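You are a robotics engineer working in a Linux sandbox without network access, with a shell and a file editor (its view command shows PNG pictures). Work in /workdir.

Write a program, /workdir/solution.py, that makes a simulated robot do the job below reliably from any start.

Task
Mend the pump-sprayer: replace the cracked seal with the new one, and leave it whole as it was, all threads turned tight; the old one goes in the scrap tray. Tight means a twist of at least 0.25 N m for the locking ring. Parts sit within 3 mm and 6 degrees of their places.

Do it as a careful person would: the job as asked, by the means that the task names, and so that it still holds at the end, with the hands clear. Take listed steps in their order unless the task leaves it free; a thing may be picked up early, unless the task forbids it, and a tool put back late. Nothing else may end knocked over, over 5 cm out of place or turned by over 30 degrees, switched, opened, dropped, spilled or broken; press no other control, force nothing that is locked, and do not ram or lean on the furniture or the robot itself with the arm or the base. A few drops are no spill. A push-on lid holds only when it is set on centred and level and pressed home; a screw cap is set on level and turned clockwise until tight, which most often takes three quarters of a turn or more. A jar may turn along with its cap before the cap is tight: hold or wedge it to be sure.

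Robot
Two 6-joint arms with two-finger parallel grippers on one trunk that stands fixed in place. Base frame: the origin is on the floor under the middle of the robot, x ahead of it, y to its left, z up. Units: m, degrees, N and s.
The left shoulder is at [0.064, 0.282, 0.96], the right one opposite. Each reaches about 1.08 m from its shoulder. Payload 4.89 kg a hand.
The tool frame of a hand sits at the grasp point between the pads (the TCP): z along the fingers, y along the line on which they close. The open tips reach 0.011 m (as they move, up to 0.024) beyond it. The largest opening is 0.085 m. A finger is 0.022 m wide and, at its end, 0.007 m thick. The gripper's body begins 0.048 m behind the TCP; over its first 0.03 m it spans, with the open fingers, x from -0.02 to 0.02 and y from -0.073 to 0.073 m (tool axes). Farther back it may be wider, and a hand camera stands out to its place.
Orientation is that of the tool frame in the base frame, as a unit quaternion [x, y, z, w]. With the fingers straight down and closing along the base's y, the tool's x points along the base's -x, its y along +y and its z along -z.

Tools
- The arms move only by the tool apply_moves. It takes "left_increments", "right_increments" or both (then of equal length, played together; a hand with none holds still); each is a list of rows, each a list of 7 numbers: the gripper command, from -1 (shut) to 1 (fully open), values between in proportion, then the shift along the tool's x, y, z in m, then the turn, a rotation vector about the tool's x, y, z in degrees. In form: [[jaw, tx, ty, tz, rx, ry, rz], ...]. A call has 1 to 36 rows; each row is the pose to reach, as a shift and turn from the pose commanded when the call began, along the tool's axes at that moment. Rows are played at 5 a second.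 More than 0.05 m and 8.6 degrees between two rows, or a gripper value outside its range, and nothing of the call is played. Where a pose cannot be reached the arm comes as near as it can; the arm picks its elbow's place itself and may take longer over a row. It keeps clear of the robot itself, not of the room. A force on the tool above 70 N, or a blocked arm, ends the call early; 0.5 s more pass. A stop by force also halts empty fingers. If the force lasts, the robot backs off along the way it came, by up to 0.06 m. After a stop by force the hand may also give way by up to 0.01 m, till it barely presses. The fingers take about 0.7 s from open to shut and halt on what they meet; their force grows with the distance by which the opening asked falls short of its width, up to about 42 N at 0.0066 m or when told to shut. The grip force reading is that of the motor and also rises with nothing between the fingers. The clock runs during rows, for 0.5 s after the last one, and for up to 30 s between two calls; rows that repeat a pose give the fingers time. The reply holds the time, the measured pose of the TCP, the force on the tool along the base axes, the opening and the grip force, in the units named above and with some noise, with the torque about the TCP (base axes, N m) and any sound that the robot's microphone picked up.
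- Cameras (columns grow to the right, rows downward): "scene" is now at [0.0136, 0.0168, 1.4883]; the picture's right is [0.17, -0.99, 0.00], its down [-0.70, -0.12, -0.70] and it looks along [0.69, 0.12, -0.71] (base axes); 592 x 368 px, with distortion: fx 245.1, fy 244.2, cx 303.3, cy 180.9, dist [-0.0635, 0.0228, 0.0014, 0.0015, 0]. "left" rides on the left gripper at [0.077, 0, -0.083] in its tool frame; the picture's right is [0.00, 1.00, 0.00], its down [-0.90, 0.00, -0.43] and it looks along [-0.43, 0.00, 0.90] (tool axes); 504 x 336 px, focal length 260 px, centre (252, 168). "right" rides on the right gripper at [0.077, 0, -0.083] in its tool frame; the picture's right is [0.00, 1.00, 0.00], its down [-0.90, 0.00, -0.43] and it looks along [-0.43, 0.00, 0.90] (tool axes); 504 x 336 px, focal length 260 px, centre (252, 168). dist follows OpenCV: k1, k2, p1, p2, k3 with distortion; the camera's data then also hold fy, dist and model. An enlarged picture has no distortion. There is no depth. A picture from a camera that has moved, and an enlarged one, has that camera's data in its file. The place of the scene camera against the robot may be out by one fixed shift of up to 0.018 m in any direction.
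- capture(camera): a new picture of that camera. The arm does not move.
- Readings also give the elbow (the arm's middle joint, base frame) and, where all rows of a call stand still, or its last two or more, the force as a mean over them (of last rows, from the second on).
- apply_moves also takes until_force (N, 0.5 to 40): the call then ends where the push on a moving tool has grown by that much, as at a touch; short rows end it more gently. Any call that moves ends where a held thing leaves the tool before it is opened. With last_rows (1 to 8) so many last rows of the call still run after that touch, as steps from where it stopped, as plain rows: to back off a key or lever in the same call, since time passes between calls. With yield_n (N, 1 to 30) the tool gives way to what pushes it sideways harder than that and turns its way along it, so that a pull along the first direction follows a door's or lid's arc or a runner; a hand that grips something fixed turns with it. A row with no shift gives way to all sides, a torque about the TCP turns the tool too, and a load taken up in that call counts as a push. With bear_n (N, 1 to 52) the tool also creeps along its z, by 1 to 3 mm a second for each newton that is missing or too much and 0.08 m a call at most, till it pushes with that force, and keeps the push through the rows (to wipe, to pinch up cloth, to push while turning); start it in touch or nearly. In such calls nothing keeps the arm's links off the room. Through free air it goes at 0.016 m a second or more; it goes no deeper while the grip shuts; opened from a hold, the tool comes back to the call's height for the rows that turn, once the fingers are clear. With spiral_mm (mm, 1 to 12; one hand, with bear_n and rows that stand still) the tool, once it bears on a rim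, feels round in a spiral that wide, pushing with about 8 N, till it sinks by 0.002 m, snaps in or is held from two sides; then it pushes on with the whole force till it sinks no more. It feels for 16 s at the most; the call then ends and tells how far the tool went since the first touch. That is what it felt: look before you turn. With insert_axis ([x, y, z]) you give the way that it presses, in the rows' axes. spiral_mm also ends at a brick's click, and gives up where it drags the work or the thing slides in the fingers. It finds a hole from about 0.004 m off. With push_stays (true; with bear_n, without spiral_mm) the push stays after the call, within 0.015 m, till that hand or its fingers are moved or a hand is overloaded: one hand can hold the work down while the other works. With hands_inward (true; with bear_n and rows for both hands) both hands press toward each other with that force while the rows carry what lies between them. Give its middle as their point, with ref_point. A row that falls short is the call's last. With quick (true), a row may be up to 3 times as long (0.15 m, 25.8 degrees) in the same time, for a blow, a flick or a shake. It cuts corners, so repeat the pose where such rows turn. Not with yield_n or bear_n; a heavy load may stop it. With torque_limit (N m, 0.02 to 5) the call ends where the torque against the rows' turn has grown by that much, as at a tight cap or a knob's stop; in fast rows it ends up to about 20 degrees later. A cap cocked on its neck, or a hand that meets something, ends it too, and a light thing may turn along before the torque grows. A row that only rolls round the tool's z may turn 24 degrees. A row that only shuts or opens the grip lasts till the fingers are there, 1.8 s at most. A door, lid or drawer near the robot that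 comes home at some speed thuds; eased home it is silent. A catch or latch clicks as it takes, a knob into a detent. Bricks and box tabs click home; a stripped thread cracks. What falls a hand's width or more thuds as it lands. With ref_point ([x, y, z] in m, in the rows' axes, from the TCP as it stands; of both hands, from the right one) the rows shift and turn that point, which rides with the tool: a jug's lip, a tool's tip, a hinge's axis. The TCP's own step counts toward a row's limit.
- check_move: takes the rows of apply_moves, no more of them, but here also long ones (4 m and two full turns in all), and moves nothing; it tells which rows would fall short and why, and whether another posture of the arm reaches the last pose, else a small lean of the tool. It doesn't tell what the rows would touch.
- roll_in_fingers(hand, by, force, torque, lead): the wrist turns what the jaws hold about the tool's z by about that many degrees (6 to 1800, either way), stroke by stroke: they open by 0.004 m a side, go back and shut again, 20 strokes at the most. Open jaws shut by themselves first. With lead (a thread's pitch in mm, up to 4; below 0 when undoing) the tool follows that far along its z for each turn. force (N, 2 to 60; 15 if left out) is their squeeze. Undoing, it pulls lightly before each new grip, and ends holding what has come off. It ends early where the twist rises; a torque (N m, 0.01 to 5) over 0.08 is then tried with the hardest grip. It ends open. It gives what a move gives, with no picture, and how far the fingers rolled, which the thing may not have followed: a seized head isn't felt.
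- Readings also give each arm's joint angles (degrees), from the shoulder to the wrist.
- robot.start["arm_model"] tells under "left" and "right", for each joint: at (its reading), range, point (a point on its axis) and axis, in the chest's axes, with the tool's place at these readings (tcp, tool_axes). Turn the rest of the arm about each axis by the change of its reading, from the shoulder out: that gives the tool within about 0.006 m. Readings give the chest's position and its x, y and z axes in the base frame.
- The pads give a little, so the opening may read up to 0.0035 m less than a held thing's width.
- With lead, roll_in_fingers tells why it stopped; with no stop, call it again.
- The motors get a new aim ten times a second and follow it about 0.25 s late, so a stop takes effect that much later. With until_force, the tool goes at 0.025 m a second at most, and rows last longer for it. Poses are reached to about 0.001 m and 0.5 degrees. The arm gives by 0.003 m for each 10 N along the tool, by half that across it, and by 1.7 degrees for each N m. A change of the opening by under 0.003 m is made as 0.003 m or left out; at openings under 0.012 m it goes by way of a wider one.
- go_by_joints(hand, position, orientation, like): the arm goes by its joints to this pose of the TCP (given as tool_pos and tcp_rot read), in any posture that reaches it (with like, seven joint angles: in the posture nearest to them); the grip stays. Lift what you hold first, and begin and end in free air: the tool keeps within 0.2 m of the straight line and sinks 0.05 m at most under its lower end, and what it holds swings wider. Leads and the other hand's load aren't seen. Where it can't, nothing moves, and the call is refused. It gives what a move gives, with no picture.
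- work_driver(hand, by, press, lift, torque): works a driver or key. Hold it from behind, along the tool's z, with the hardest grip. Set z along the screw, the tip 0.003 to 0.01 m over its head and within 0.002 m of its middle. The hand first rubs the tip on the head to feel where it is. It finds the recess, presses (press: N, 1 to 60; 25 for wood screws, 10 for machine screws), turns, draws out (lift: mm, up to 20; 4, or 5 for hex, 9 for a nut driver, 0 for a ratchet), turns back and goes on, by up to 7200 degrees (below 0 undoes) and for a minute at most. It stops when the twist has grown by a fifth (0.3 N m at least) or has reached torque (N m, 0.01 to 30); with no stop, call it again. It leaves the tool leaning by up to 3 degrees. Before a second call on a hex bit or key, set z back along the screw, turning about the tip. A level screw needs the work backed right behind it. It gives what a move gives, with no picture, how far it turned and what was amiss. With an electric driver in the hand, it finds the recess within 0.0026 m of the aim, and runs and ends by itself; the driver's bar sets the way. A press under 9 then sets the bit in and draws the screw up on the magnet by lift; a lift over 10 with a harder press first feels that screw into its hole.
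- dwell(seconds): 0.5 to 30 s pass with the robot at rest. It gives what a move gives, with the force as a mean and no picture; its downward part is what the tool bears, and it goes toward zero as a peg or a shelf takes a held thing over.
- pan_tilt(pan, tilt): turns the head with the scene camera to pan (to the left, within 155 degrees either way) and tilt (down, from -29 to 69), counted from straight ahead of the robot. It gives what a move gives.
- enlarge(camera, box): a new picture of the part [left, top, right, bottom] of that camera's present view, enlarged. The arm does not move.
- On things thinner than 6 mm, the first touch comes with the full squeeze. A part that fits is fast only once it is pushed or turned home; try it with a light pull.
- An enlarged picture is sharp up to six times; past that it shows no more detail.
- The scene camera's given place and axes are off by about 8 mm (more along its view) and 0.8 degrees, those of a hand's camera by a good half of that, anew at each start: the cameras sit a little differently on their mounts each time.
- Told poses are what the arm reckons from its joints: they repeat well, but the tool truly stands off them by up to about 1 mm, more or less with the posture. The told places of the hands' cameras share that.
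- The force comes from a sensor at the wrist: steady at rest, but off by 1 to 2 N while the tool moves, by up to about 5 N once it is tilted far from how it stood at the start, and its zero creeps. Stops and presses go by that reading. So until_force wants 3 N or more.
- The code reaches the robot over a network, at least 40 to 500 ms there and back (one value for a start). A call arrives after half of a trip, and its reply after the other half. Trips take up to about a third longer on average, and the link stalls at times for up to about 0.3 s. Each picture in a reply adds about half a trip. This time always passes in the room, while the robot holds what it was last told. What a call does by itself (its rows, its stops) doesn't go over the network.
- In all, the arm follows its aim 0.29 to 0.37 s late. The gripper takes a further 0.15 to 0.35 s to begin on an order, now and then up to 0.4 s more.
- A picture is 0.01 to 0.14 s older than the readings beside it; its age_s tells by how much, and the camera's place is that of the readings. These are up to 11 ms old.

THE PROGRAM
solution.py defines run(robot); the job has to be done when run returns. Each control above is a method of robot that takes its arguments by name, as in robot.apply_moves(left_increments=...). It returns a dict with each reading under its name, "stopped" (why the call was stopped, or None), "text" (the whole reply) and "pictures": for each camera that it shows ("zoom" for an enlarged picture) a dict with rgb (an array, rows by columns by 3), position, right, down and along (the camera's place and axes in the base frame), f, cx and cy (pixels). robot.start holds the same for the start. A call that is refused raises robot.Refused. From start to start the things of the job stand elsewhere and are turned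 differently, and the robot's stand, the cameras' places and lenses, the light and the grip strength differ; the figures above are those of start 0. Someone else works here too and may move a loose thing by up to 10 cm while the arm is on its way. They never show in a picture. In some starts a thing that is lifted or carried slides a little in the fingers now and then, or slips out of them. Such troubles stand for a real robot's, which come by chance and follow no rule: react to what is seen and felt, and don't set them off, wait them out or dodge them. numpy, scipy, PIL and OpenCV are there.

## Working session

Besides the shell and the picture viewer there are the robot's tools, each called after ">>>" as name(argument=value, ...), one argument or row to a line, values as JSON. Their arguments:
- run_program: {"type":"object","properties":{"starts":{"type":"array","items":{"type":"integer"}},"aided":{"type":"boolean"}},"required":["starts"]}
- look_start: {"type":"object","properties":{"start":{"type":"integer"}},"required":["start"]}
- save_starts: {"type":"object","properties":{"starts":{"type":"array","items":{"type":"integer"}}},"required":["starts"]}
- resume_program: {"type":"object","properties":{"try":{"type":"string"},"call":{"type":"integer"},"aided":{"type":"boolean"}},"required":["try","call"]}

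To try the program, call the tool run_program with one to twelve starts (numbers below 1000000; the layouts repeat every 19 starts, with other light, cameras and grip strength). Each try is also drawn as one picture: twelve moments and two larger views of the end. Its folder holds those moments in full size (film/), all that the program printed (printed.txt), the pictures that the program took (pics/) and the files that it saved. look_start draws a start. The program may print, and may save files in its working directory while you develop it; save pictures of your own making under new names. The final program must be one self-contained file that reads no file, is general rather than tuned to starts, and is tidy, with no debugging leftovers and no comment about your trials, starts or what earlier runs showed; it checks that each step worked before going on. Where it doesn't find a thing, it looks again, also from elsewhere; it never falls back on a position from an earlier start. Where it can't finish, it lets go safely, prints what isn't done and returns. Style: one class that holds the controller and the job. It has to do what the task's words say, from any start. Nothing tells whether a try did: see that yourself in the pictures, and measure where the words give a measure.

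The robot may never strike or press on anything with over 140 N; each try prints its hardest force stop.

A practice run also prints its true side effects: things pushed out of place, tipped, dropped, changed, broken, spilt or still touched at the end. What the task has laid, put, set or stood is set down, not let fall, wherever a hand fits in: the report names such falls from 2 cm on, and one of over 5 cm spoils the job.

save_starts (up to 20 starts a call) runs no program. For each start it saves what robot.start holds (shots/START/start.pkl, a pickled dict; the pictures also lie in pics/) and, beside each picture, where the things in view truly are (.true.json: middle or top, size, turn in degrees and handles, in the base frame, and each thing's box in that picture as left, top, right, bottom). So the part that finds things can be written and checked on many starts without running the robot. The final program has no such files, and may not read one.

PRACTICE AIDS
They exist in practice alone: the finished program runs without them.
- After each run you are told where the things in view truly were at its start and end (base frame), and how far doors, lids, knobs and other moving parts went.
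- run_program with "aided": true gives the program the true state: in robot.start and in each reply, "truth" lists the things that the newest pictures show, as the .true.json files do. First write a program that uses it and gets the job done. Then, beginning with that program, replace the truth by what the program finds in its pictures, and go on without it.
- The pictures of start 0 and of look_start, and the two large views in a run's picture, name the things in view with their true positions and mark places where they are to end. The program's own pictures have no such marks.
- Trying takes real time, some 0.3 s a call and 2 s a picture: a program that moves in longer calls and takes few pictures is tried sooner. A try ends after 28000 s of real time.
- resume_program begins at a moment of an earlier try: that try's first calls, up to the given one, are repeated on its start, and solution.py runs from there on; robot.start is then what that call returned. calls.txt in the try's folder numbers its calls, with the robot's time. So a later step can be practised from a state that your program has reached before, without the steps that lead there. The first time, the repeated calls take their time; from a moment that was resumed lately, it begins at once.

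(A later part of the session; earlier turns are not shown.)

```bash
cd /workdir; sed -n 275,392p src/f_job.py
```

```text
        if not (self.draw_barrel(rise) if (name, site) == ('barrel', 'tank') else self.lift(hand, UP * rise)):
            self.lower(hand, name, pose, foot[2] + 0.004)
            self.release(hand, name, site)
            raise RuntimeError(f'the {name} does not come free')
        self.check_load(hand, name)
        return hand

    def lift(self, hand, shift):
        """Raise a part slowly; returns whether nothing held it back."""
        return not self.move(hand, self.pose(hand) + np.r_[shift, 0, 0, 0], step=0.004, until_force=15)

    def draw_barrel(self, rise):
        """Draw the barrel out through the very middle of the seal, which comes up with it if the two
        rub. Returns whether it came out alone."""
        seal = next(name for name in ('old seal', 'new seal') if self.places[name][0] == 'tank')
        start, aside = self.pose('left')[2], np.zeros(3)
        for height in (0.03, 0.045, 0.06, rise):
            if not self.lift('left', aside + UP * (start + height - self.pose('left')[2])):
                return False
            view = self.enlarge('left', self.skin([seal, 'barrel'])[0])
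            if not self.measure(seal, [view], (0.002, 0.002, 0.001, 1, 1, 0)):
                return False
            lifted = SEATS['barrel'] - SEATS[seal] + self.pose('left')[2] - start
            centred = levelled(self.where(seal)) @ frame(UP * lifted)
            self.attach('barrel', 'left', centred)
            self.fit('barrel', [view], (0.001, 0.001, 0, 0.3, 0, 0), self.where('left'))
            aside = ((centred - self.where('barrel'))[:3, 3] * (1, 1, 0)).clip(-0.0015, 0.0015)
        return True

    def drop(self, hand, site=None):
        """Note that a hand no longer holds its load."""
        for name in [name for name, (parent, _) in self.places.items() if parent == hand]:
            self.attach(name, site)

    def seat(self, name, site):
        """Frame of a part that sits in its place on a site."""
        foot = levelled(self.where(site)).copy()
        foot[2, 3] = self.counter
        offset = {'tank': UP * SEATS[name], 'tray': UP * 0.004}.get(site)
        return foot @ frame((HOLES[name][0], 0, 0.005) if site == 'block' else offset)

    def placing(self, hand, name, site):
        """Where a held part is to rest, the hand's pose for that, and the rise to hover over it."""
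        opening, in_hand = GRIPS[name].opening, np.linalg.inv(self.places[name][1])
        if site is None:
            return *self.free_place(hand, in_hand, opening, self.where('tank')[:3, 3]), upward(0.03)
        seat = self.seat(name, site)
        rise = UP * max(0.03, self.headroom(site, seat[:3, 3]) + 0.012)
        pose = self.choose(hand, self.spun(seat, in_hand), opening, rise, ['tank'] if name == 'new seal' else [])
        if pose is None:
            raise RuntimeError(f'the {hand} hand has no room to set the {name} down')
        return seat, pose, np.r_[rise, 0, 0, 0]

    def check_load(self, hand, name):
        """Make sure that a part is still in the hand, and measure how it lies there."""
        if not self.gripping(hand):
            self.drop(hand)
            raise RuntimeError(f'the {name} is no longer in the hand')
        self.measure_held(name, self.enlarge(hand, self.skin([name])[0]))

    def lower(self, hand, name, pose, height):
        """Lower a part and tell whether it comes to rest at its height. Where it catches above that,
        feel round for the way in."""
        for _ in range(4):
            touched = self.move(hand, np.r_[self.pose(hand)[:2], pose[2] - 0.007, pose[3:]], step=0.004, until_force=6)
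            caught = self.where(name)[2, 3]
            if caught < height:
                return touched
            self.send(hand, frame(np.zeros((3, 3))), bear_n=5, spiral_mm=3,
                      insert_axis=(-self.where(hand)[2, :3]).tolist())
            if self.where(name)[2, 3] > caught - 0.0015:
                break
            self.move(hand, self.pose(hand) + upward(0.002))
        return False

    def set_down(self, hand, name, site):
        """Carry a part over its place, measure both, and lower it till it rests there."""
        slack = 0.004 + (PROUD.get(name, 0) if site == 'tank' else 0)
        for _ in range(5):
            seat, planned, rise = self.placing(hand, name, site)
            peek = planned + rise - np.r_[heading(planned[3]) * 0.025, 0, 0, 0]
            roomy = site and self.gauge(hand, self.read(hand, 'gripper_width'))(peek).min() > 0.008
            self.travel(hand, peek if roomy and self.route(hand, peek) else planned + rise)
            if site:
                mouth = apply(seat, circle(0.03, rise[2] - 0.018, 8))
                view = self.enlarge(hand, mouth if site == 'tank' else np.vstack([mouth, self.skin([site])[0]]))
                if not self.measure(site, [view], CLOSE_UP[site]):
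                    self.find(site)
                    continue
            self.check_load(hand, name)
            seat, pose, rise = self.placing(hand, name, site)
            if np.abs(pose - planned)[:3].max() > 0.012 or np.abs(pose - planned)[3:].max() > 8:
                continue
            self.move(hand, pose + rise)
            if self.lower(hand, name, pose, seat[2, 3] + slack):
                self.release(hand, name, site)
                return
            self.move(hand, pose + rise, step=0.01)
        raise RuntimeError(f'the {name} does not go into its place')

    def misfit(self, name, site):
        """How far a part is from its place on a site: sideways and upward in m, and its lean in degrees."""
        offset = np.linalg.inv(self.seat(name, site)) @ self.where(name)
        return np.hypot(*offset[:2, 3]), offset[2, 3], np.degrees(np.arccos(min(offset[2, 2], 1)))

    def sits(self, hand, name, site):
        """Look at a part that has been set down and tell whether it sits as it should."""
        if not self.look(hand, name):
            return False
        if site is None:
            return True
        aside, above, lean = self.misfit(name, site)
        if site == 'tank':
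            return aside < 0.003 and abs(above) < 0.003 and lean < 5
        return aside < 0.03 and above < 0.012

    def transfer(self, name, site):
        """Bring a part to its place on a site, or with no site to a free spot, and check it there."""
```

```bash
cd /workdir; cat src/a_head.py src/b_model.py
```

```text
"""Mend a pump-sprayer: swap its cracked seal for the new one and put it together again.

The right hand moves the sprayer to where both arms can work and steadies it by its handle, the
left hand takes it apart and puts it together. Every thing is found by its colour in the hand
cameras and measured by fitting its edges just before it is touched.

A frame is a 4 x 4 matrix. A hand's pose is (x, y, z, azimuth, tilt, roll): the fingers point down
with the camera's side toward the azimuth, then lean about the closing line and across it.
"""
import itertools
from collections import namedtuple

import cv2
import numpy as np
from scipy import ndimage
from scipy.optimize import least_squares
from scipy.spatial import cKDTree
from scipy.spatial.transform import Rotation

UP = np.array([0.0, 0.0, 1.0])
HANDS = ('left', 'right')
OTHER = {'left': 'right', 'right': 'left'}
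POSE_UNITS = np.array([1000, 1000, 1000, 1, 1, 1])   # turns a pose into mm and degrees

# Least and greatest hue, saturation and value, after white balance.
COLOURS = {
    'yellow': ((40, 0.5, 0.12), (70, 1, 9)),
    'green': ((105, 0.35, 0.06), (165, 1, 9)),
    'blue': ((200, 0.48, 0.08), (240, 1, 9)),
    'red': ((-12, 0.45, 0.10), (13, 1, 9)),
    'orange': ((12, 0.65, 0.25), (34, 1, 9)),
    'tan': ((21, 0.31, 0.13), (39, 0.9, 9)),
    'white': ((-60, 0, 0.22), (300, 0.26, 9)),
    'grey': ((-60, 0, 0.07), (300, 0.2, 0.9)),
}

# Half sections of the turned parts: colour and (radius, height) corners in mm, anticlockwise.
SEAL = [(14.5, 0), (16.5, 0), (17.5, 2), (17.5, 6), (22.5, 6), (22.5, 14), (14.5, 14)]
SECTIONS = {
    'tank': [('white', [(0, 0), (52, 0), (55, 4), (55, 101), (53, 109), (48, 117), (38, 126),
                        (23.5, 132), (23.5, 150), (18, 150), (18, 130), (0, 130)])],
    'old seal': [('tan', SEAL)],
    'new seal': [('blue', SEAL)],
    'barrel': [('grey', [(0, 0), (11, 0), (13.4, 8), (13.4, 84), (21.5, 84), (21.5, 88), (13.4, 88),
                         (13.4, 104), (10, 104), (10, 30), (0, 30)])],
    'ring': [('green', [(24.5, 0), (28.5, 0), (28.5, 26), (27.7, 30), (14.5, 30), (14.5, 26),
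                        (24.5, 26)])],
    'plunger': [('yellow', [(0, 0), (6.5, 0), (9.6, 5), (9.6, 10), (0, 10)]),
                ('white', [(0, 10), (5, 10), (5, 54), (0, 54)]),
                ('yellow', [(0, 54), (6.5, 54), (9.6, 59), (9.6, 68), (13.3, 68), (13.3, 72), (11, 80),
                            (17, 81), (21, 84), (21, 94), (17.5, 98), (0, 98)])],
}
# The tank's handle, nozzle and trigger: colour, radius and the (x, height) of both ends in mm.
TUBES = [('green', 9, (104, 32), (104, 92)), ('green', 9, (60, 104), (94, 104)),
         ('green', 9, (60, 20), (94, 20)), ('green', 6, (-58, 109), (-86, 118)),
         ('yellow', 7, (-92, 120), (-106, 125)), ('orange', 5, (69, 117), (84, 117))]
BOXES = {'block': ('tan', (0.110, 0.048, 0.050)), 'tray': ('red', (0.100, 0.085, 0.025))}
# The block's holes: place along its length and radius.
HOLES = {'plunger': (-0.028, 0.01125), 'barrel': (0.028, 0.015)}
# Height of each part's lower end over the tank's foot when the sprayer is whole.
SEATS = {'old seal': 0.144, 'new seal': 0.144, 'barrel': 0.074, 'ring': 0.136, 'plunger': 0.110}
# How far above its seat a part is let go, to be screwed or pressed the rest of the way.
PROUD = {'ring': 0.007, 'new seal': 0.003}
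# The places that are made for each part.
SITES = {'old seal': ('tank', 'tray'), 'new seal': ('tank',), 'barrel': ('tank', 'block'), 'ring': ('tank',),
         'plunger': ('tank', 'block')}
# Where a part is gripped: height on it, how far beyond the TCP that lies, how far the TCP is from its
# axis, the openings to come with and to squeeze with, and its width then. The old seal stands too little
# out of the neck for a safe grip across it, so it is taken by its wall.
Grip = namedtuple('Grip', 'height depth aside opening squeeze width')
GRIPS = {
    'plunger': Grip(0.089, 0.007, 0.0, 0.062, 0.0, 0.042),
    'ring': Grip(0.015, 0.009, 0.0, 0.076, 0.0, 0.056),
    'barrel': Grip(0.096, 0.018, 0.0, 0.046, 0.0, 0.027),
    'old seal': Grip(0.010, 0.0185, 0.016, 0.026, 0.0105, 0.013),
    'new seal': Grip(0.010, 0.016, 0.0, 0.062, 0.030, 0.032),
    'tank': Grip(0.155, 0.016, 0.0, 0.078, 0.0, 0.056),
    'neck': Grip(0.143, 0.014, 0.0, 0.070, 0.0, 0.047),
}
HANDLE_GRIP = (0.104, 0.0, 0.078, 0.0, 55.0, 0.0)   # hand pose in the tank's frame
# How far off a thing may be when it is measured closely: three shifts in m, three turns in degrees.
CLOSE_UP = {'tank': (0.003, 0.003, 0.001, 0, 0, 0), 'block': (0.003, 0.003, 0.001, 0, 0, 2),
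            'tray': (0.003, 0.003, 0.001, 0, 0, 2)}
KNOB = 0.202          # height of the plunger's knob on the whole sprayer, m
PITCH = 0.004         # of the ring's thread, m a turn
THREAD = 0.008        # its length, m
TIGHT = 0.45          # twist that the ring is tightened to, N m
CARRY = 0.022         # how high the sprayer is carried, m

ARM_BASES = {'left': np.array([0.06, 0.42, 0.96]), 'right': np.array([0.06, -0.42, 0.96])}
REACH = 0.80          # from an arm's base to its first wrist joint, m
CELL = 0.0025         # of the map of the counter, m
EDGE_STEP = 0.2       # in the search across an edge, mm


def heading(azimuth):
    """Level unit vector toward an azimuth in degrees."""
    return np.array([np.cos(np.radians(azimuth)), np.sin(np.radians(azimuth)), 0.0])


def bearing(vector):
    """Azimuth of a vector in degrees."""
    return np.degrees(np.arctan2(vector[..., 1], vector[..., 0]))


def wrap(angle):
    return (angle + 180) % 360 - 180


def upward(height):
    """The change of a hand's pose that raises it."""
    return np.array([0, 0, height, 0, 0, 0])


def frame(position, turn=(0, 0, 0)):
    """Frames from positions and rotation vectors in degrees."""
    position = np.asarray(position, float)
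    result = np.zeros(position.shape[:-1] + (4, 4))
    result[..., :3, :3] = Rotation.from_rotvec(turn, degrees=True).as_matrix()
    result[..., :3, 3] = position
    result[..., 3, 3] = 1
    return result


def tool_frame(pose):
    """Frames of the tool at hand poses."""
    pose = np.asarray(pose, float)
    result = frame(pose[..., :3])
    turns = Rotation.from_euler('ZYX', pose[..., 3:].reshape(-1, 3) + (0, 0, 180), degrees=True)
    result[..., :3, :3] = turns.as_matrix().reshape(pose.shape[:-1] + (3, 3))
    return result


def levelled(where):
    """A frame set upright, if it leans by no more than a measurement may be out."""
    return frame(where[:3, 3], UP * bearing(where[:3, 0])) if where[2, 2] > np.cos(np.radians(2.5)) else where


def apply(frames, points):
    """Carry points out of one frame, or out of each of several."""
    return points @ np.swapaxes(frames[..., :3, :3], -1, -2) + frames[..., None, :3, 3]


def circle(radius, height, count):
    angle = (np.arange(count) + 0.5) * 2 * np.pi / count
    return np.column_stack([radius * np.cos(angle), radius * np.sin(angle), np.full(count, height)])


def line(start, end, spacing):
    count = int(np.linalg.norm(np.subtract(end, start)) / spacing) + 2
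    return np.linspace(start, end, count)


class SprayerMender:
    """Drives the robot, keeps a model of what is on the counter, and does the job."""

    def __init__(self, robot):
        self.robot = robot
        self.readings = robot.start
        self.openings = {hand: self.read(hand, 'gripper_width') for hand in HANDS}
        self.mounts = {hand: np.eye(4) for hand in HANDS}     # true camera in the told camera's frame
        pictures = robot.start['pictures'].items()
        self.gains = {camera: self.white_balance(picture) for camera, picture in pictures}
        self.lenses = {camera: {'f': picture['f'], 'centre': (picture['cx'], picture['cy']),
                                'size': np.array(picture['rgb'].shape[1::-1])} for camera, picture in pictures}
        self.brackets = {}                                    # told camera in the tool's frame
        self.shapes = {name: self.turned_shape(name) for name in SECTIONS}
        self.shapes.update({name: self.box_shape(name) for name in BOXES})
        self.places = {}                                      # thing: (what it rides on, frame on that)
        self.steadying = False                                # whether the right hand holds the handle
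        self.stand = np.eye(4)                                # where the tank was put to be worked on
        self.counter = 0.0                                    # height of the counter
        x, y = np.meshgrid(np.arange(0.1, 1.2, CELL), np.arange(-0.7, 0.7, CELL), indexing='ij')
        self.cells = np.dstack([x, y, np.zeros_like(x)])
        self.room = np.zeros_like(x)                          # distance of each cell from the counter's end
        self.fixtures = np.zeros((0, 3))                      # points on whatever stands beyond it

    # ------------------------------------------------------------------ models of the things

    @staticmethod
    def turned_shape(name):
        """Surface points, sharp rims, side walls and the filled section of a turned part."""
        shape = {'skin': [], 'rims': [], 'walls': [], 'tubes': [], 'section': np.zeros((640, 240), np.uint8)}
        for colour, corners in SECTIONS[name]:
            cv2.fillPoly(shape['section'], [np.int32(np.array(corners) * 4)], 1)
            corners = np.array(corners) / 1000
            for before, here, after in zip(np.roll(corners, 1, 0), corners, np.roll(corners, -1, 0)):
                normals = [np.array([d[1], -d[0]]) / np.hypot(*d) for d in (here - before, after - here)]
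                if here[0] > 0 and np.linalg.det(normals) > 0.4:
                    out = (normals[0] + normals[1]) * 0.0005
                    shape['rims'].append((colour, circle(*here, 48), circle(*here + out, 48),
                                          np.cross(UP, circle(1, 0, 48))))
                if normals[1][0] > 0.5 and np.hypot(*(after - here)) > 0.003:
                    shape['walls'].append((colour, line(here, after, 0.0015)[1:-1], normals[1]))
                for radius, height in line(here, after, 0.005)[:-1] if normals[1][0] > -0.5 else []:
                    shape['skin'].append((colour, circle(radius, height, int(radius * 1200) + 1)))
        for colour, radius, start, end in TUBES if name == 'tank' else []:
            start, end = (np.array([x, 0, height]) / 1000 for x, height in (start, end))
            ball = np.vstack([np.eye(3), -np.eye(3)]) * radius / 1000
            shape['skin'] += [(colour, centre + ball) for centre in line(start, end, 0.006)]
            if colour == 'green':
                shape['tubes'].append((colour, radius / 1000, start, end))
        return shape

    @staticmethod
    def box_shape(name):
        """Surface points and sharp rims of the block or the tray."""
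        colour, (length, width, height) = BOXES[name]
        corners = np.array([(1, 1, 0), (-1, 1, 0), (-1, -1, 0), (1, -1, 0)]) * (length, width, 0) / 2
        shape = {'skin': [], 'rims': [], 'walls': [], 'tubes': []}
        for start, end in zip(corners, np.roll(corners, -1, 0)):
            side = line(start, end, 0.005)[1:-1]
            shape['skin'] += [(colour, side + UP * level) for level in line(0, height, 0.012)]
            for inset in (0, 0.003) if name == 'tray' else (0,):
                top = side[1:-1] * (1 - 2 * inset / np.array([length, width, 1])) + UP * height
                shape['rims'].append((colour, top, top + UP * 0.001, np.tile(end - start, (len(top), 1))))
        for x, radius in HOLES.values() if name == 'block' else []:
            rim = circle(radius, height, 48) + (x, 0, 0)
            shape['rims'].append((colour, rim, rim + UP * 0.001, np.cross(UP, circle(1, 0, 48))))
            shape['skin'] += [(tint, circle(radius + margin, height, 24) + (x, 0, 0))
                              for tint, margin in ((colour, 0.002), ('dark', -0.002))]
        return shape

    def where(self, name):
        """Frame of a thing or a hand in the base frame."""
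        if name in HANDS:
            return tool_frame(self.pose(name))
        parent, offset = self.places[name]
        return offset if parent is None else self.where(parent) @ offset

    def attach(self, name, parent, where=None):
        """Note that a thing rides on another one or a hand, or with no parent stands by itself."""
        where = self.where(name) if where is None else where
        self.places[name] = (parent, where if parent is None else np.linalg.inv(self.where(parent)) @ where)

    def group(self, name):
        """A thing and all that rides on it."""
        riders = [other for other, (parent, _) in self.places.items() if parent == name]
        return [name] + [member for other in riders for member in self.group(other)]

    def skin(self, names):
        """Surface points of things in the base frame, and the colour of each."""
        points, colours = [np.zeros((0, 3))], []
        for name in names:
            where = self.where(name)
            for colour, patch in self.shapes[name]['skin']:
                points.append(apply(where, patch))
                colours += [colour] * len(patch)
        return np.vstack(points), np.array(colours)

    def inside(self, name, points):
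        """Which points lie in a thing's solid body."""
        local = apply(np.linalg.inv(self.where(name)), points)
        if name in BOXES:
            size = np.array(BOXES[name][1])
            return (name == 'block') & (np.abs(local - UP * size / 2) < size / 2).all(-1)
        section = self.shapes[name]['section']
        row = np.rint(local[..., 2] * 4000).astype(int)
        column = np.rint(np.hypot(local[..., 0], local[..., 1]) * 4000).astype(int)
        near = (row >= 0) & (row < section.shape[0]) & (column < section.shape[1])
        return near & (section[row * near, column * near] > 0)
```

```bash
cd /workdir; cat src/e_motion.py; cat dev.py; cat lg.sh
```

```text
    # ------------------------------------------------------------------ the arms

    def read(self, hand, name):
        return np.array(self.readings[f'{hand}_{name}'], float)

    def pose(self, hand):
        """A hand's measured pose."""
        tool = frame(self.read(hand, 'tool_pos'))
        tool[:3, :3] = Rotation.from_quat(self.read(hand, 'tcp_rot')).as_matrix()
        return self.as_pose(hand, tool)

    def held(self, hand):
        """The things that a hand carries."""
        return self.group(hand)[1:]

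    def gripping(self, hand):
        """Whether the fingers bear on something."""
        return self.read(hand, 'gripper_width') > 0.008 and self.read(hand, 'finger_force') > 0.7

    @staticmethod
    def fingertip(opening):
        """How far the fingertips reach beyond the TCP."""
        return np.interp(opening, (0, 0.03, 0.04, 0.057, 0.07, 0.085), (0.024, 0.023, 0.0218, 0.0197, 0.0165, 0.011))

    @staticmethod
    def wrist(hand, tools):
        """For tool frames: the three wrist joints, the azimuth at the middle of the last joint's
        range, and that joint's angle."""
        base, offset = ARM_BASES[hand], -0.134 if hand == 'left' else 0.134
        fingers = tools[..., :3, 2]
        third = tools[..., :3, 3] - 0.242 * fingers
        spread = np.maximum(np.linalg.norm((third - base)[..., :2], axis=-1), 0.15)
        plane = np.radians(bearing(third - base)) - np.arcsin(offset / spread)
        normal = np.stack([-np.sin(plane), np.cos(plane), np.zeros_like(plane)], -1)
        link = np.cross(fingers, normal)
        link /= np.linalg.norm(link, axis=-1, keepdims=True)
        second = third - 0.0997 * link
        twist = np.degrees(np.arctan2((tools[..., :3, 1] * link).sum(-1), -(tools[..., :3, 0] * link).sum(-1)))
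        return np.stack([second - offset * normal, second, third], -2), np.degrees(plane) + 180, twist

    def as_pose(self, hand, tools):
        """Hand poses of tool frames, with the azimuth in the range that the wrist can turn through."""
        azimuth, tilt, roll = np.moveaxis(Rotation.from_matrix(tools[..., :3, :3]).as_euler('ZYX', degrees=True), -1, 0)
        middle = self.wrist(hand, tools)[1]
        return np.concatenate([tools[..., :3, 3], np.stack([middle + wrap(azimuth - middle), tilt, wrap(roll - 180)], -1)], -1)

    def reachable(self, hand, poses, spare=0.0):
        """Which poses an arm can reach, with some length and a matching turn of the wrist to spare."""
        joints, middle, twist = self.wrist(hand, tool_frame(poses))
        reach = np.linalg.norm(joints[..., 0, :] - ARM_BASES[hand], axis=-1)
        wound = np.maximum(np.abs(poses[..., 3] - middle), np.abs(twist))
        return (reach < REACH - spare) & (reach > 0.28) & (joints[..., 2, 0] > 0.2) & (wound < 165 - 200 * spare)

    def balls(self, hand, poses, opening):
        """Centres and radii of balls that fill a hand and its wrist at these poses."""
        tip, half = self.fingertip(opening), opening / 2
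        finger = [(x, half + 0.005, tip - back, 0.006) for x in (-0.006, 0.006) for back in (0.006, 0.017)]
        finger += [(0, half + 0.009, tip - 0.031, 0.012), (0, half + 0.015, tip - 0.047, 0.016),
                   (0, 0.6 * half + 0.029, -0.055, 0.019), (0, 0.04, -0.085, 0.025)]
        body = [(0, 0, -0.09, 0.042), (0, 0, -0.13, 0.042), (0, 0, -0.17, 0.045), (0, 0, -0.21, 0.05),
                (0.085, 0, -0.093, 0.034), (0.055, 0, -0.125, 0.028)]
        balls = np.vstack([finger, np.multiply(finger, (1, -1, 1, 1)), body])
        tools = tool_frame(poses)
        centres = np.concatenate([apply(tools, balls[:, :3]), self.wrist(hand, tools)[0]], -2)
        return centres, np.r_[balls[:, 3], 0.06, 0.06, 0.06]

    def gauge(self, hand, opening, ignore=(), load=True):
        """A function that tells, for poses of a hand, how far each of its balls stays from the counter,
        the things and the other hand. With `load`, what the hand carries counts as part of it."""
        things = [name for name in self.places if name not in self.held(hand) and name not in ignore]
        cloud = cKDTree(np.vstack([self.skin(things)[0], self.fixtures, -UP]))
        other = OTHER[hand]
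        other_centres, other_radii = self.balls(other, self.pose(other), self.read(other, 'gripper_width'))
        cargo = apply(np.linalg.inv(self.where(hand)), self.skin(self.held(hand) if load else [])[0])
        cargo = cargo[::len(cargo) // 150 + 1]

        def gaps(poses):
            centres, radii = self.balls(hand, poses, opening)
            centres = np.concatenate([centres, apply(tool_frame(poses), cargo)], -2)
            apart = np.linalg.norm(centres[..., None, :] - other_centres, axis=-1) - other_radii - 0.015
            nearest = np.minimum(cloud.query(centres, distance_upper_bound=0.12)[0], apart.min(-1))
            return np.minimum(nearest, centres[..., 2] - self.counter) - np.r_[radii, np.zeros(len(cargo))]
        return gaps

    @staticmethod
    def legs(corners, step, turn):
        """Poses along straight legs, at most `step` m and `turn` degrees apart; one list for each leg."""
        counts = [max(np.linalg.norm((b - a)[:3]) / step, np.linalg.norm((b - a)[3:]) / turn)
                  for a, b in zip(corners, corners[1:])]
        return [np.linspace(a, b, int(count) + 2)[1:] for a, b, count in zip(corners, corners[1:], counts)]

    def send(self, hand, shifts, **limits):
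        """Play frames, given from the hand's present one, as rows; return why it stopped, if it did."""
        turns = Rotation.from_matrix(shifts[:, :3, :3]).as_rotvec(degrees=True)
        jaw = np.full(len(shifts), np.clip(self.openings[hand] / 0.0425 - 1, -1, 1))
        rows = np.column_stack([jaw, shifts[:, :3, 3], turns]).tolist()
        self.readings = self.robot.apply_moves(**{f'{hand}_increments': rows}, **limits)
        return self.readings['stopped']

    def move(self, hand, *corners, step=0.04, **limits):
        """Go straight from corner to corner, pausing at each. Returns whether a limit stopped the hand;
        any other stop, or falling short, is an error."""
        start = self.pose(hand)
        legs = self.legs([start, *corners], step, 7.5)
        poses = np.vstack([start] + [np.vstack([leg, leg[-1:], leg[-1:]]) for leg in legs])
        while len(poses) > 1:
            tools = tool_frame(poses[:37])
            stopped = self.send(hand, np.linalg.inv(tools[0]) @ tools[1:], **limits)
            if not stopped:
                poses = poses[36:]
            elif limits and 'asked' in stopped:
                return True
            elif 'left the tool' in stopped and self.held(hand) and self.gripping(hand):
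                reached = np.abs((poses[:37] - self.pose(hand)) * POSE_UNITS).sum(1).argmin()
                poses = np.vstack([self.pose(hand), poses[reached:]])
            else:
                raise RuntimeError(f'the {hand} hand was stopped: {stopped}')
        if np.linalg.norm((self.pose(hand) - corners[-1])[:3]) > 0.006:
            raise RuntimeError(f'the {hand} hand fell short of its aim')
        return False

    def grip(self, hand, opening):
        """Move the fingers; return the opening that they come to."""
        self.openings[hand] = opening
        self.send(hand, frame(np.zeros((4, 3))))
        return self.read(hand, 'gripper_width')

    def route(self, hand, goal):
        """Corners of a clear way to a pose, over the things where it can be; None if there is none."""
        start = self.pose(hand)
        gaps = self.gauge(hand, max(self.openings[hand], self.read(hand, 'gripper_width')))
        ends = gaps(np.array([start, goal]))
        if ends[1].min() < 0:
            return None
        needed = np.minimum(0.012, ends.min(0) - 0.002)
        low = max(start[2], goal[2])
        heights = [max(low, self.counter + 0.25), self.counter + 0.25, low, low + 0.05, low + 0.1]
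        ways = [[]] if np.linalg.norm((goal - start)[:2]) < 0.03 else []
        ways += [[np.r_[end[:2], max(end[2], height), end[3:]] for end in (start, goal)] for height in heights]
        random = np.random.default_rng(0)
        for detour in np.linspace(0, 0.1, 150):
            middle = (start + goal) / 2 + np.r_[heading(random.uniform(0, 360)) * detour, random.normal(0, 40), 0, 0]
            middle[2] = low + random.uniform(0, 0.12)
            ways.append([np.r_[start[:2], start[2] + random.uniform(0, 1) * (middle[2] - start[2]), start[3:]], middle,
                         np.r_[goal[:2], goal[2] + random.uniform(0, 1) * (middle[2] - goal[2]), goal[3:]]])
        for way in ways:
            poses = np.vstack(self.legs([start, *way, goal], 0.012, 7))
            if self.reachable(hand, poses[1:], -0.004).all() and (gaps(poses) >= needed).all():
                return way + [goal]
        return None

    def travel(self, hand, goal):
        """Take a hand to a pose by a clear way, feeling its way where it comes down among the things."""
        corners = self.route(hand, goal)
        if corners is None:
            raise RuntimeError(f'there is no clear way for the {hand} hand')
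        way = [after for before, after in zip([self.pose(hand)] + corners, corners)
               if np.abs((after - before) * POSE_UNITS).max() > 2][:-1]
        above = ([self.pose(hand)] + way)[-1]
        lowest = self.skin(self.held(hand))[0][:, 2].min(initial=self.pose(hand)[2] - 0.024)
        if above[2] < goal[2] + 0.01 or lowest + goal[2] - self.pose(hand)[2] > self.counter + 0.21:
            self.move(hand, *way, goal)
            return
        if way:
            self.move(hand, *way)
        if self.move(hand, goal, until_force=10):
            self.move(hand, above)
            raise RuntimeError(f'something is in the way of the {hand} hand')

    def park(self, hand):
        """Take a hand out of the way, high over its own side."""
        goal = np.array([0.36, ARM_BASES[hand][1], 1.3, 180, 0, 0])
        if np.abs((self.pose(hand) - goal) * POSE_UNITS).max() > 3:
            self.travel(hand, goal)

    def choose(self, hand, tools, opening, retreat, ignore=(), penalty=0.0):
        """Of these tool frames, the pose with the most room, there and all along a retreat; None if
        the hand fits nowhere."""
        poses = self.as_pose(hand, tools)
        stages = poses[:, None] + np.linspace(0, 1, 5)[:, None] * np.r_[retreat, 0, 0, 0]
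        gaps = self.gauge(hand, opening, ignore, load=False)(stages.reshape(-1, 6)).reshape(len(poses), -1)
        fits = self.reachable(hand, stages.reshape(-1, 6), 0.003).reshape(len(poses), -1).all(1) & (gaps.min(1) > 0.001)
        change = poses - self.pose(hand)
        turn, shift = np.abs(change[:, 3]), np.linalg.norm(change[:, :2], axis=1)
        effort = turn / 400 + np.minimum(turn / 30 + 15 * shift, 0.9)
        cost = np.where(fits, 1000 * (np.maximum(0.025 - gaps, 0) ** 2).sum(1) + penalty + effort, np.inf)
        return poses[np.argmin(cost)] if np.isfinite(cost.min()) else None


# ---------------------------------------------------------------- development wrapper
import time, traceback, pickle, functools
np.set_printoptions(precision=1, suppress=True, linewidth=220)
TN={'tank':'pump sprayer tank','block':'parts block','tray':'scrap tray','new seal':'new seal','old seal':'cracked seal','barrel':'pump barrel','ring':'locking ring','plunger':'pump plunger'}
LEN={'new seal':.014,'old seal':.014,'barrel':.104,'ring':.03,'plunger':.098,'block':.05,'tray':.025,'tank':.15}
class Tap:
    def __init__(s,r): s.r=r; s.start=r.start; s.Refused=r.Refused; s.n=0; s.truth={}; s.clock=0
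    def __getattr__(s,k):
        def call(**kw):
            s.n+=1; rep=getattr(s.r,k)(**kw); s.clock=rep.get('clock',s.clock)
            for x in rep.get('truth') or []: s.truth[x['name']]=dict(x,n=s.n)
            ex=[l for l in rep['text'].split('\n') if l and not l.startswith(('left_','right_','chest','head pan','clock','left joints','right joints'))] if k=='apply_moves' else []
            ex=[l for l in ex if 'as was asked' not in l and 'amount asked' not in l]
            if ex: LOG('   !!',k,ex)
            return rep
        return call
_log=open('log.txt','w'); _depth=[0]; _tap=[None]
def LOG(*a): print('%4d %6.1f'%(_tap[0].n,_tap[0].clock),' '*_depth[0],*a,file=_log,flush=True)
class Dev(SprayerMender):
    k=0; _e=0; _p=-1
    def fit(s,*a,**k):
        e=super().fit(*a,**k); s._e=max(e,s._e); return e
    def coloured_share(s,*a):
        r=super().coloured_share(*a)
        if len(a)>2: s._p=r
        else: s._c=r
        return r
    def measure(s,name,views,*a,**k):
        s._c=s._p=-1; s._e=0; T0=s.where(name); return s.report(name,views,T0,super().measure(name,views,*a,**k))
    def measure_held(s,name,view):
        s._c=-1; s._e=0; T0=s.where(name); return s.report(name,[view],T0,super().measure_held(name,view))
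    def report(s,name,views,T0,ok):
        T=s.where(name); c=T[:3,3]+T[:3,2]*LEN[name]/2
        if name=='tank': c=c+T[:3,0]*.0035
        t=s.robot.truth.get(TN[name]); err=''
        if t and t['n']>=s.robot.n-1: err='err %s truetilt %s'%((c-t['centre'])*1000,t['tilt'])+(' yawerr %.1f'%wrap(bearing(T[:3,0])-t['yaw']) if name=='tank' else '')
        par=s.places[name][0]
        LOG('measure %s on %s: %s e%.2f c%.2f at %s lean %.1f moved %s'%(name,par,'ok' if ok else 'FAIL',s._e,s._c,T[:3,3]*1000,np.degrees(np.arccos(min(1,T[2,2]))),(T-T0)[:3,3]*1000),err+(' p%.2f'%s._p if name=='tank' else ''),('rel %s'%(s.places[name][1][:3,3]*1000) if par else ''),('w %.1f N %.1f'%(s.read(par,'gripper_width')*1000,s.read(par,'finger_force')) if par in HANDS else ''))
        vw=views[-1]; im=vw['raw'][:,:,::-1].copy()
        for u in s.project(vw,s.outline(vw,s.group(name))[0]): cv2.circle(im,(int(round(u[0]*4)),int(round(u[1]*4))),3,(255,0,255) if ok else (0,0,255),-1,cv2.LINE_AA,2)
        cv2.imwrite('m%03d_%s%s.jpg'%(s.robot.n,name.replace(' ',''),'' if ok else '_FAIL'),im)
        return ok
    def move(s,hand,*c,**k):
        r=super().move(hand,*c,**k)
        if 'until_force' in k: LOG('guarded',hand,'stop' if r else 'free','short',(s.pose(hand)-c[-1])[:3]*1000,'z %.1f'%(s.pose(hand)[2]*1000),'F',s.read(hand,'contact_force'))
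        return r
    def lift(s,hand,shift):
        LOG('lift',np.round(shift*1000,2).tolist()); return super().lift(hand,shift)
    def grip(s,hand,w):
        r=super().grip(hand,w); LOG('grip',hand,w,'->',r,'N',s.read(hand,'finger_force'),'F',s.read(hand,'contact_force')); return r
    def screw(s,d,st,**k):
        r=super().screw(d,st,**k); LOG('screw %.1f'%d,r,'az %.1f z %.1f'%(s.pose('left')[3],s.pose('left')[2]*1000),'T',s.read('left','ft_torque').tolist(),'F',s.read('left','contact_force')); return r
    def travel(s,hand,goal):
        LOG('travel',hand,goal*(1000,1000,1000,1,1,1)); return super().travel(hand,goal)
    def dump(s,tag):
        pickle.dump({'poses':{h:s.pose(h) for h in HANDS},**{k:v for k,v in s.__dict__.items() if k not in('robot','shapes','cells','readings')}},open('state_%03d_%s.pkl'%(s.robot.n,tag),'wb'))
def _wrap(n):
    f=getattr(Dev,n)
    def g(s,*a,**k):
        LOG('>',n,*[x for x in a if isinstance(x,(str,type(None)))]); _depth[0]+=1; t=time.process_time()
        if n in('transfer','put_back','make_room'): s.room=s.room.astype('f2'); s.dump(n); s.room=s.room.astype('f8')
        try:
            r=f(s,*a,**k)
            if n in('spot_knob',): LOG('=',r[1]*1000)
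            if n in('calibrate','touch_counter'): LOG('=',r,'counter %.1f'%(s.counter*1000),{h:s.mounts[h][:3,3]*1000 for h in HANDS})
            return r
        except Exception as e: LOG('RAISE',n,repr(e)); raise
        finally: _depth[0]-=1
    setattr(Dev,n,g)
for _n in 'review survey spot_knob calibrate touch_counter find detect grasp release strip take set_down transfer draw_barrel press_seal steady let_go unscrew screw_on shift_tank make_room put_back withdraw'.split(): _wrap(_n)
def snap(d,hand,tag):
    cv2.imwrite('x%03d_%s.jpg'%(d.robot.n+1,tag),d.robot.capture(camera=hand)['pictures'][hand]['rgb'][:,:,::-1])
def tru(d,name):
    t=d.robot.truth.get(TN[name]); return t and (np.array(t['centre'])*1000,t['tilt'],t['n'])
def V(*a): return np.array(a+(0,)*(6-len(a)),float)
def run(robot):
    _tap[0]=Tap(robot); robot.start.setdefault('pictures',{}); d=Dev(_tap[0])
    if 'STATE' in globals():
        d.__dict__.update(pickle.loads(zlib.decompress(base64.b64decode(STATE)))); d.room=d.room.astype('f8'); _tap[0].n=CALL
        d.readings=d.robot.dwell(seconds=0.5)
    try: MAIN(d)
    except Exception: LOG(traceback.format_exc()); print(traceback.format_exc()[-600:])
    import resource; LOG('END cpu %.0f mem %d'%(time.process_time(),resource.getrusage(0).ru_maxrss/1024))
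def MAIN(d): d.mend()
#!/bin/bash
# lg.sh run from_call to_call
awk -v a=${2:-0} -v b=${3:-9999} '$1+0>=a && $1+0<=b' runs/$1/log.txt | grep -vE "> (steady|release|let_go|detect)" | sed 's/ truetilt/ tt/; s/measure //; s/  */ /g' | cut -c1-${4:-200}
```

```bash
cd /workdir; ./lg.sh 050_start384 155 205 190; grep -nE "^ *(17[0-9]|18[0-3]) " runs/050_start384/calls.txt | cut -c1-200 | head -20
```

```text
 155 463.2 block on None: ok e0.96 c1.00 at [533.8 151.1 909.7] lean 0.0 moved [0.4 0.1 0.2] 
 155 463.2 barrel on block: ok e0.97 c1.00 at [554.3 170.9 915.6] lean 0.2 moved [-0. 0.3 0.1] rel [28.6 -0.3 5.9] 
 155 463.2 > transfer old seal tray
 155 463.2 > take old seal
 155 463.2 > grasp left old seal
 155 463.2 travel left [ 716.9 100.1 1128.2 276.2 0. 0. ]
 157 470.5 guarded left free short [-0.2 -0.2 0.6] z 1128.8 F [ 0. -1. -0.6]
 158 470.5 tank on None: ok e0.60 c0.77 at [699.8 96.9 909.8] lean 0.0 moved [-0.3 -0.3 -1.4] p0.69 
 158 470.5 old seal on tank: ok e0.79 c0.90 at [ 700.2 98.8 1052.7] lean 1.0 moved [-0.5 0.7 -0.7] rel [ -1.6 1.1 142.9] 
 160 476.8 guarded left free short [-0.5 0.4 0.2] z 1082.0 F [ 0.4 -0.5 0.6]
 161 476.8 tank on None: ok e0.76 c0.75 at [700. 97.2 909.7] lean 0.0 moved [ 0.3 0.2 -0.1] p0.69 
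 161 476.8 old seal on tank: ok e0.84 c0.94 at [ 700.4 99.1 1052.9] lean 0.6 moved [-0.1 0.1 0.3] rel [ -1.7 1.1 143.2] 
 163 481.3 grip left 0.0105 -> 0.0119 N 6.5 F [-1.7 -3.3 0.7]
 163 481.3 lift [0.0, 0.0, 30.0]
 164 484.2 guarded left free short [ 0.4 0.5 -0.7] z 1111.5 F [-0.5 -0.3 -1. ]
 165 484.2 old seal on left: ok e0.79 c0.86 at [ 701. 101.6 1082.1] lean 0.8 moved [ 0.2 1.8 -0.5] rel [-2.1 15.6 29.4] w 11.9 N 6.1
 166 487.1 grip right 0.06 -> 0.0605 N 0.0 F [-1.2 -5.6 0.6]
 167 489.2 travel right [ 360. -420. 1300. 180. 0. 0.]
 168 495.1 > set_down left old seal tray
 168 495.1 travel left [529.4 -54.6 972.7 251.8 -0.6 -0.1]
 170 507.4 guarded left free short [-0.5 -0.3 0.3] z 973.0 F [ 0.1 -0.4 -0.3]
 171 507.4 tray on None: ok e0.93 c0.98 at [506.6 -70.3 909.8] lean 0.0 moved [-0.6 1.4 0.5] 
 172 507.4 old seal on left: ok e0.82 c0.93 at [514.5 -48.9 943.9] lean 1.5 moved [ 0. -0.6 0.3] rel [-1.5 15.4 29.1] w 11.9 N 5.9
 174 513.1 guarded left stop short [0.4 0.1 6.5] z 941.9 F [-0.6 -0.5 0.1]
 175 515.3 grip left 0.026 -> 0.0255 N 0.0 F [-0.3 -0.7 -0.4]
 175 515.3 > strip left old seal
 176 517.4 guarded left stop short [0.1 0. 7.9] z 940.8 F [-0.7 -0.2 0.7]
 178 519.6 tray on None: FAIL e0.35 c-1.00 at [506.6 -70.3 909.8] lean 0.0 moved [0. 0. 0.] 
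 178 519.6 old seal on tray: ok e0.52 c0.94 at [499.9 -61. 917. ] lean 1.3 moved [-6.1 9.4 4.2] rel [-11.4 1.2 7.2] 
 180 522.1 tray on None: FAIL e0.26 c-1.00 at [506.6 -70.3 909.8] lean 0.0 moved [0. 0. 0.] 
 180 522.1 old seal on tray: FAIL e0.25 c-1.00 at [499.9 -61. 917. ] lean 1.3 moved [0. 0. 0.] rel [-11.4 1.2 7.2] 
 180 522.1 > review
 180 522.1 travel left [ 613.6 140.8 1269.3 153.2 0. 0. ]
 182 529.0 travel left [ 613.6 140.8 1269.3 78.2 0. 0. ]
 184 532.8 travel left [ 542.1 176.8 1269.3 123.2 -22. 0. ]
 186 536.0 travel left [ 435. 230.8 1229.3 153.2 20. 0. ]
 188 539.8 travel left [ 613.6 140.8 1269.3 228.2 0. 0. ]
 190 544.5 travel left [ 542.1 176.8 1269.3 263.2 -15. 0. ]
 192 547.5 travel left [ 360. 420. 1300. 180. 0. 0.]
 193 552.4 !! apply_moves ['heard: thud']
 193 552.4 tank on None: ok e0.85 c0.92 at [700.7 97. 910.6] lean 0.0 moved [ 0.6 -0.2 0.9] p0.67 
 193 552.4 tank on None: ok e0.85 c0.92 at [700.7 97. 910.6] lean 0.0 moved [-0. -0. -0.] p0.67 
 193 552.4 ring on tank: FAIL e0.01 c-1.00 at [ 700.7 97. 1045.3] lean 0.0 moved [0. 0. 0.] rel [ -0. -0. 134.7] 
 193 552.4 ring on None: ok e0.98 c0.97 at [580.7 32.5 909.8] lean 0.0 moved [0.2 0.4 0.5] 
 193 552.4 block on None: ok e0.89 c0.98 at [534. 150.8 909.9] lean 0.0 moved [ 0.2 -0.3 0.2] 
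 193 552.4 tray on None: ok e0.43 c0.75 at [507. -71.9 909.4] lean 0.0 moved [ 0.3 -1.6 -0.4] 
 193 552.4 tank on None: ok e0.85 c0.92 at [700.7 97. 910.6] lean 0.0 moved [ 0. -0. 0.] p0.67 
 193 552.4 new seal on tank: FAIL e0.00 c-1.00 at [ 700.7 97. 1053.3] lean 0.0 moved [0. 0. 0.] rel [ -0. -0. 142.7] 
 193 552.4 new seal on None: ok e0.82 c0.97 at [ 704.5 -101.8 909.3] lean 0.0 moved [-0.5 0.5 -0. ] 
 193 552.4 > make_room
 193 552.4 > take old seal
 193 552.4 > grasp left old seal
 193 552.4 travel left [507.4 -76.7 990.1 207. 0. 0. ]
 194 574.4 !! apply_moves ['heard: thud, thud, thud, thud']
 195 588.1 guarded left free short [-0. 0.2 0.5] z 990.6 F [ 0. -0.3 -0.1]
 196 588.1 tray on None: FAIL e0.13 c-1.00 at [507. -71.9 909.4] lean 0.0 moved [0. 0. 0.] 
 196 588.1 old seal on tray: FAIL e0.00 c-1.00 at [500.2 -62.6 916.6] lean 1.3 moved [0. 0. 0.] rel [-11.4 1.2 7.2] 
 196 588.1 > find old seal
 196 588.1 travel left [ 477.8 -38. 1269.3 132.4 0. 0. ]
 198 593.9 travel left [ 477.8 -38. 1269.3 57.4 0. 0. ]
 200 597.7 tank on None: ok e0.85 c0.94 at [700.9 97.7 909.6] lean 0.0 moved [ 0.2 0.8 -0.9] p0.68 
 200 597.7 old seal on tank: FAIL e0.00 c-1.00 at [ 700.9 97.7 1053.3] lean 0.0 moved [0. 0. 0.] rel [ -0. -0. 143.7] 
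 200 597.7 tray on None: ok e0.44 c0.79 at [506.9 -71. 909.5] lean 0.0 moved [-0.1 0.9 0.1] 
 200 597.7 old seal on tray: FAIL e0.00 c-1.00 at [506.9 -71. 913.3] lean 0.0 moved [0. 0. 0.] rel [-0. -0. 3.8] 
 200 597.7 old seal on None: ok e0.63 c0.73 at [ 627.3 -132.7 909.4] lean 0.0 moved [-3.2 -3.3 0.1] 
 200 597.7 travel left [ 360. 420. 1300. 180. 0. 0.]
 201 606.4 travel left [ 625.4 -148.6 982.9 173. 0. 0. ]
 203 620.0 guarded left free short [ 0.4 0.5 -0.3] z 982.6 F [ 0.1 -1.5 0.6]
 204 620.0 old seal on None: FAIL e0.25 c-1.00 at [ 627.3 -132.7 909.4] lean 0.0 moved [0. 0. 0.] 
 204 620.0 > find old seal
 204 620.0 travel left [ 504.1 -12.7 1269.3 135.7 0. 0. ]
170:170 507.4 s apply_moves
171:171 507.7 s enlarge
172:172 508.3 s enlarge
173:173 510.1 s apply_moves
174:174 513.1 s apply_moves
175:175 515.3 s apply_moves
176:176 517.4 s apply_moves
177:177 519.6 s apply_moves
178:178 520.0 s enlarge
179:179 522.1 s apply_moves
180:180 522.4 s enlarge
181:181 529.0 s apply_moves
182:182 529.3 s capture
183:183 532.8 s apply_moves
```

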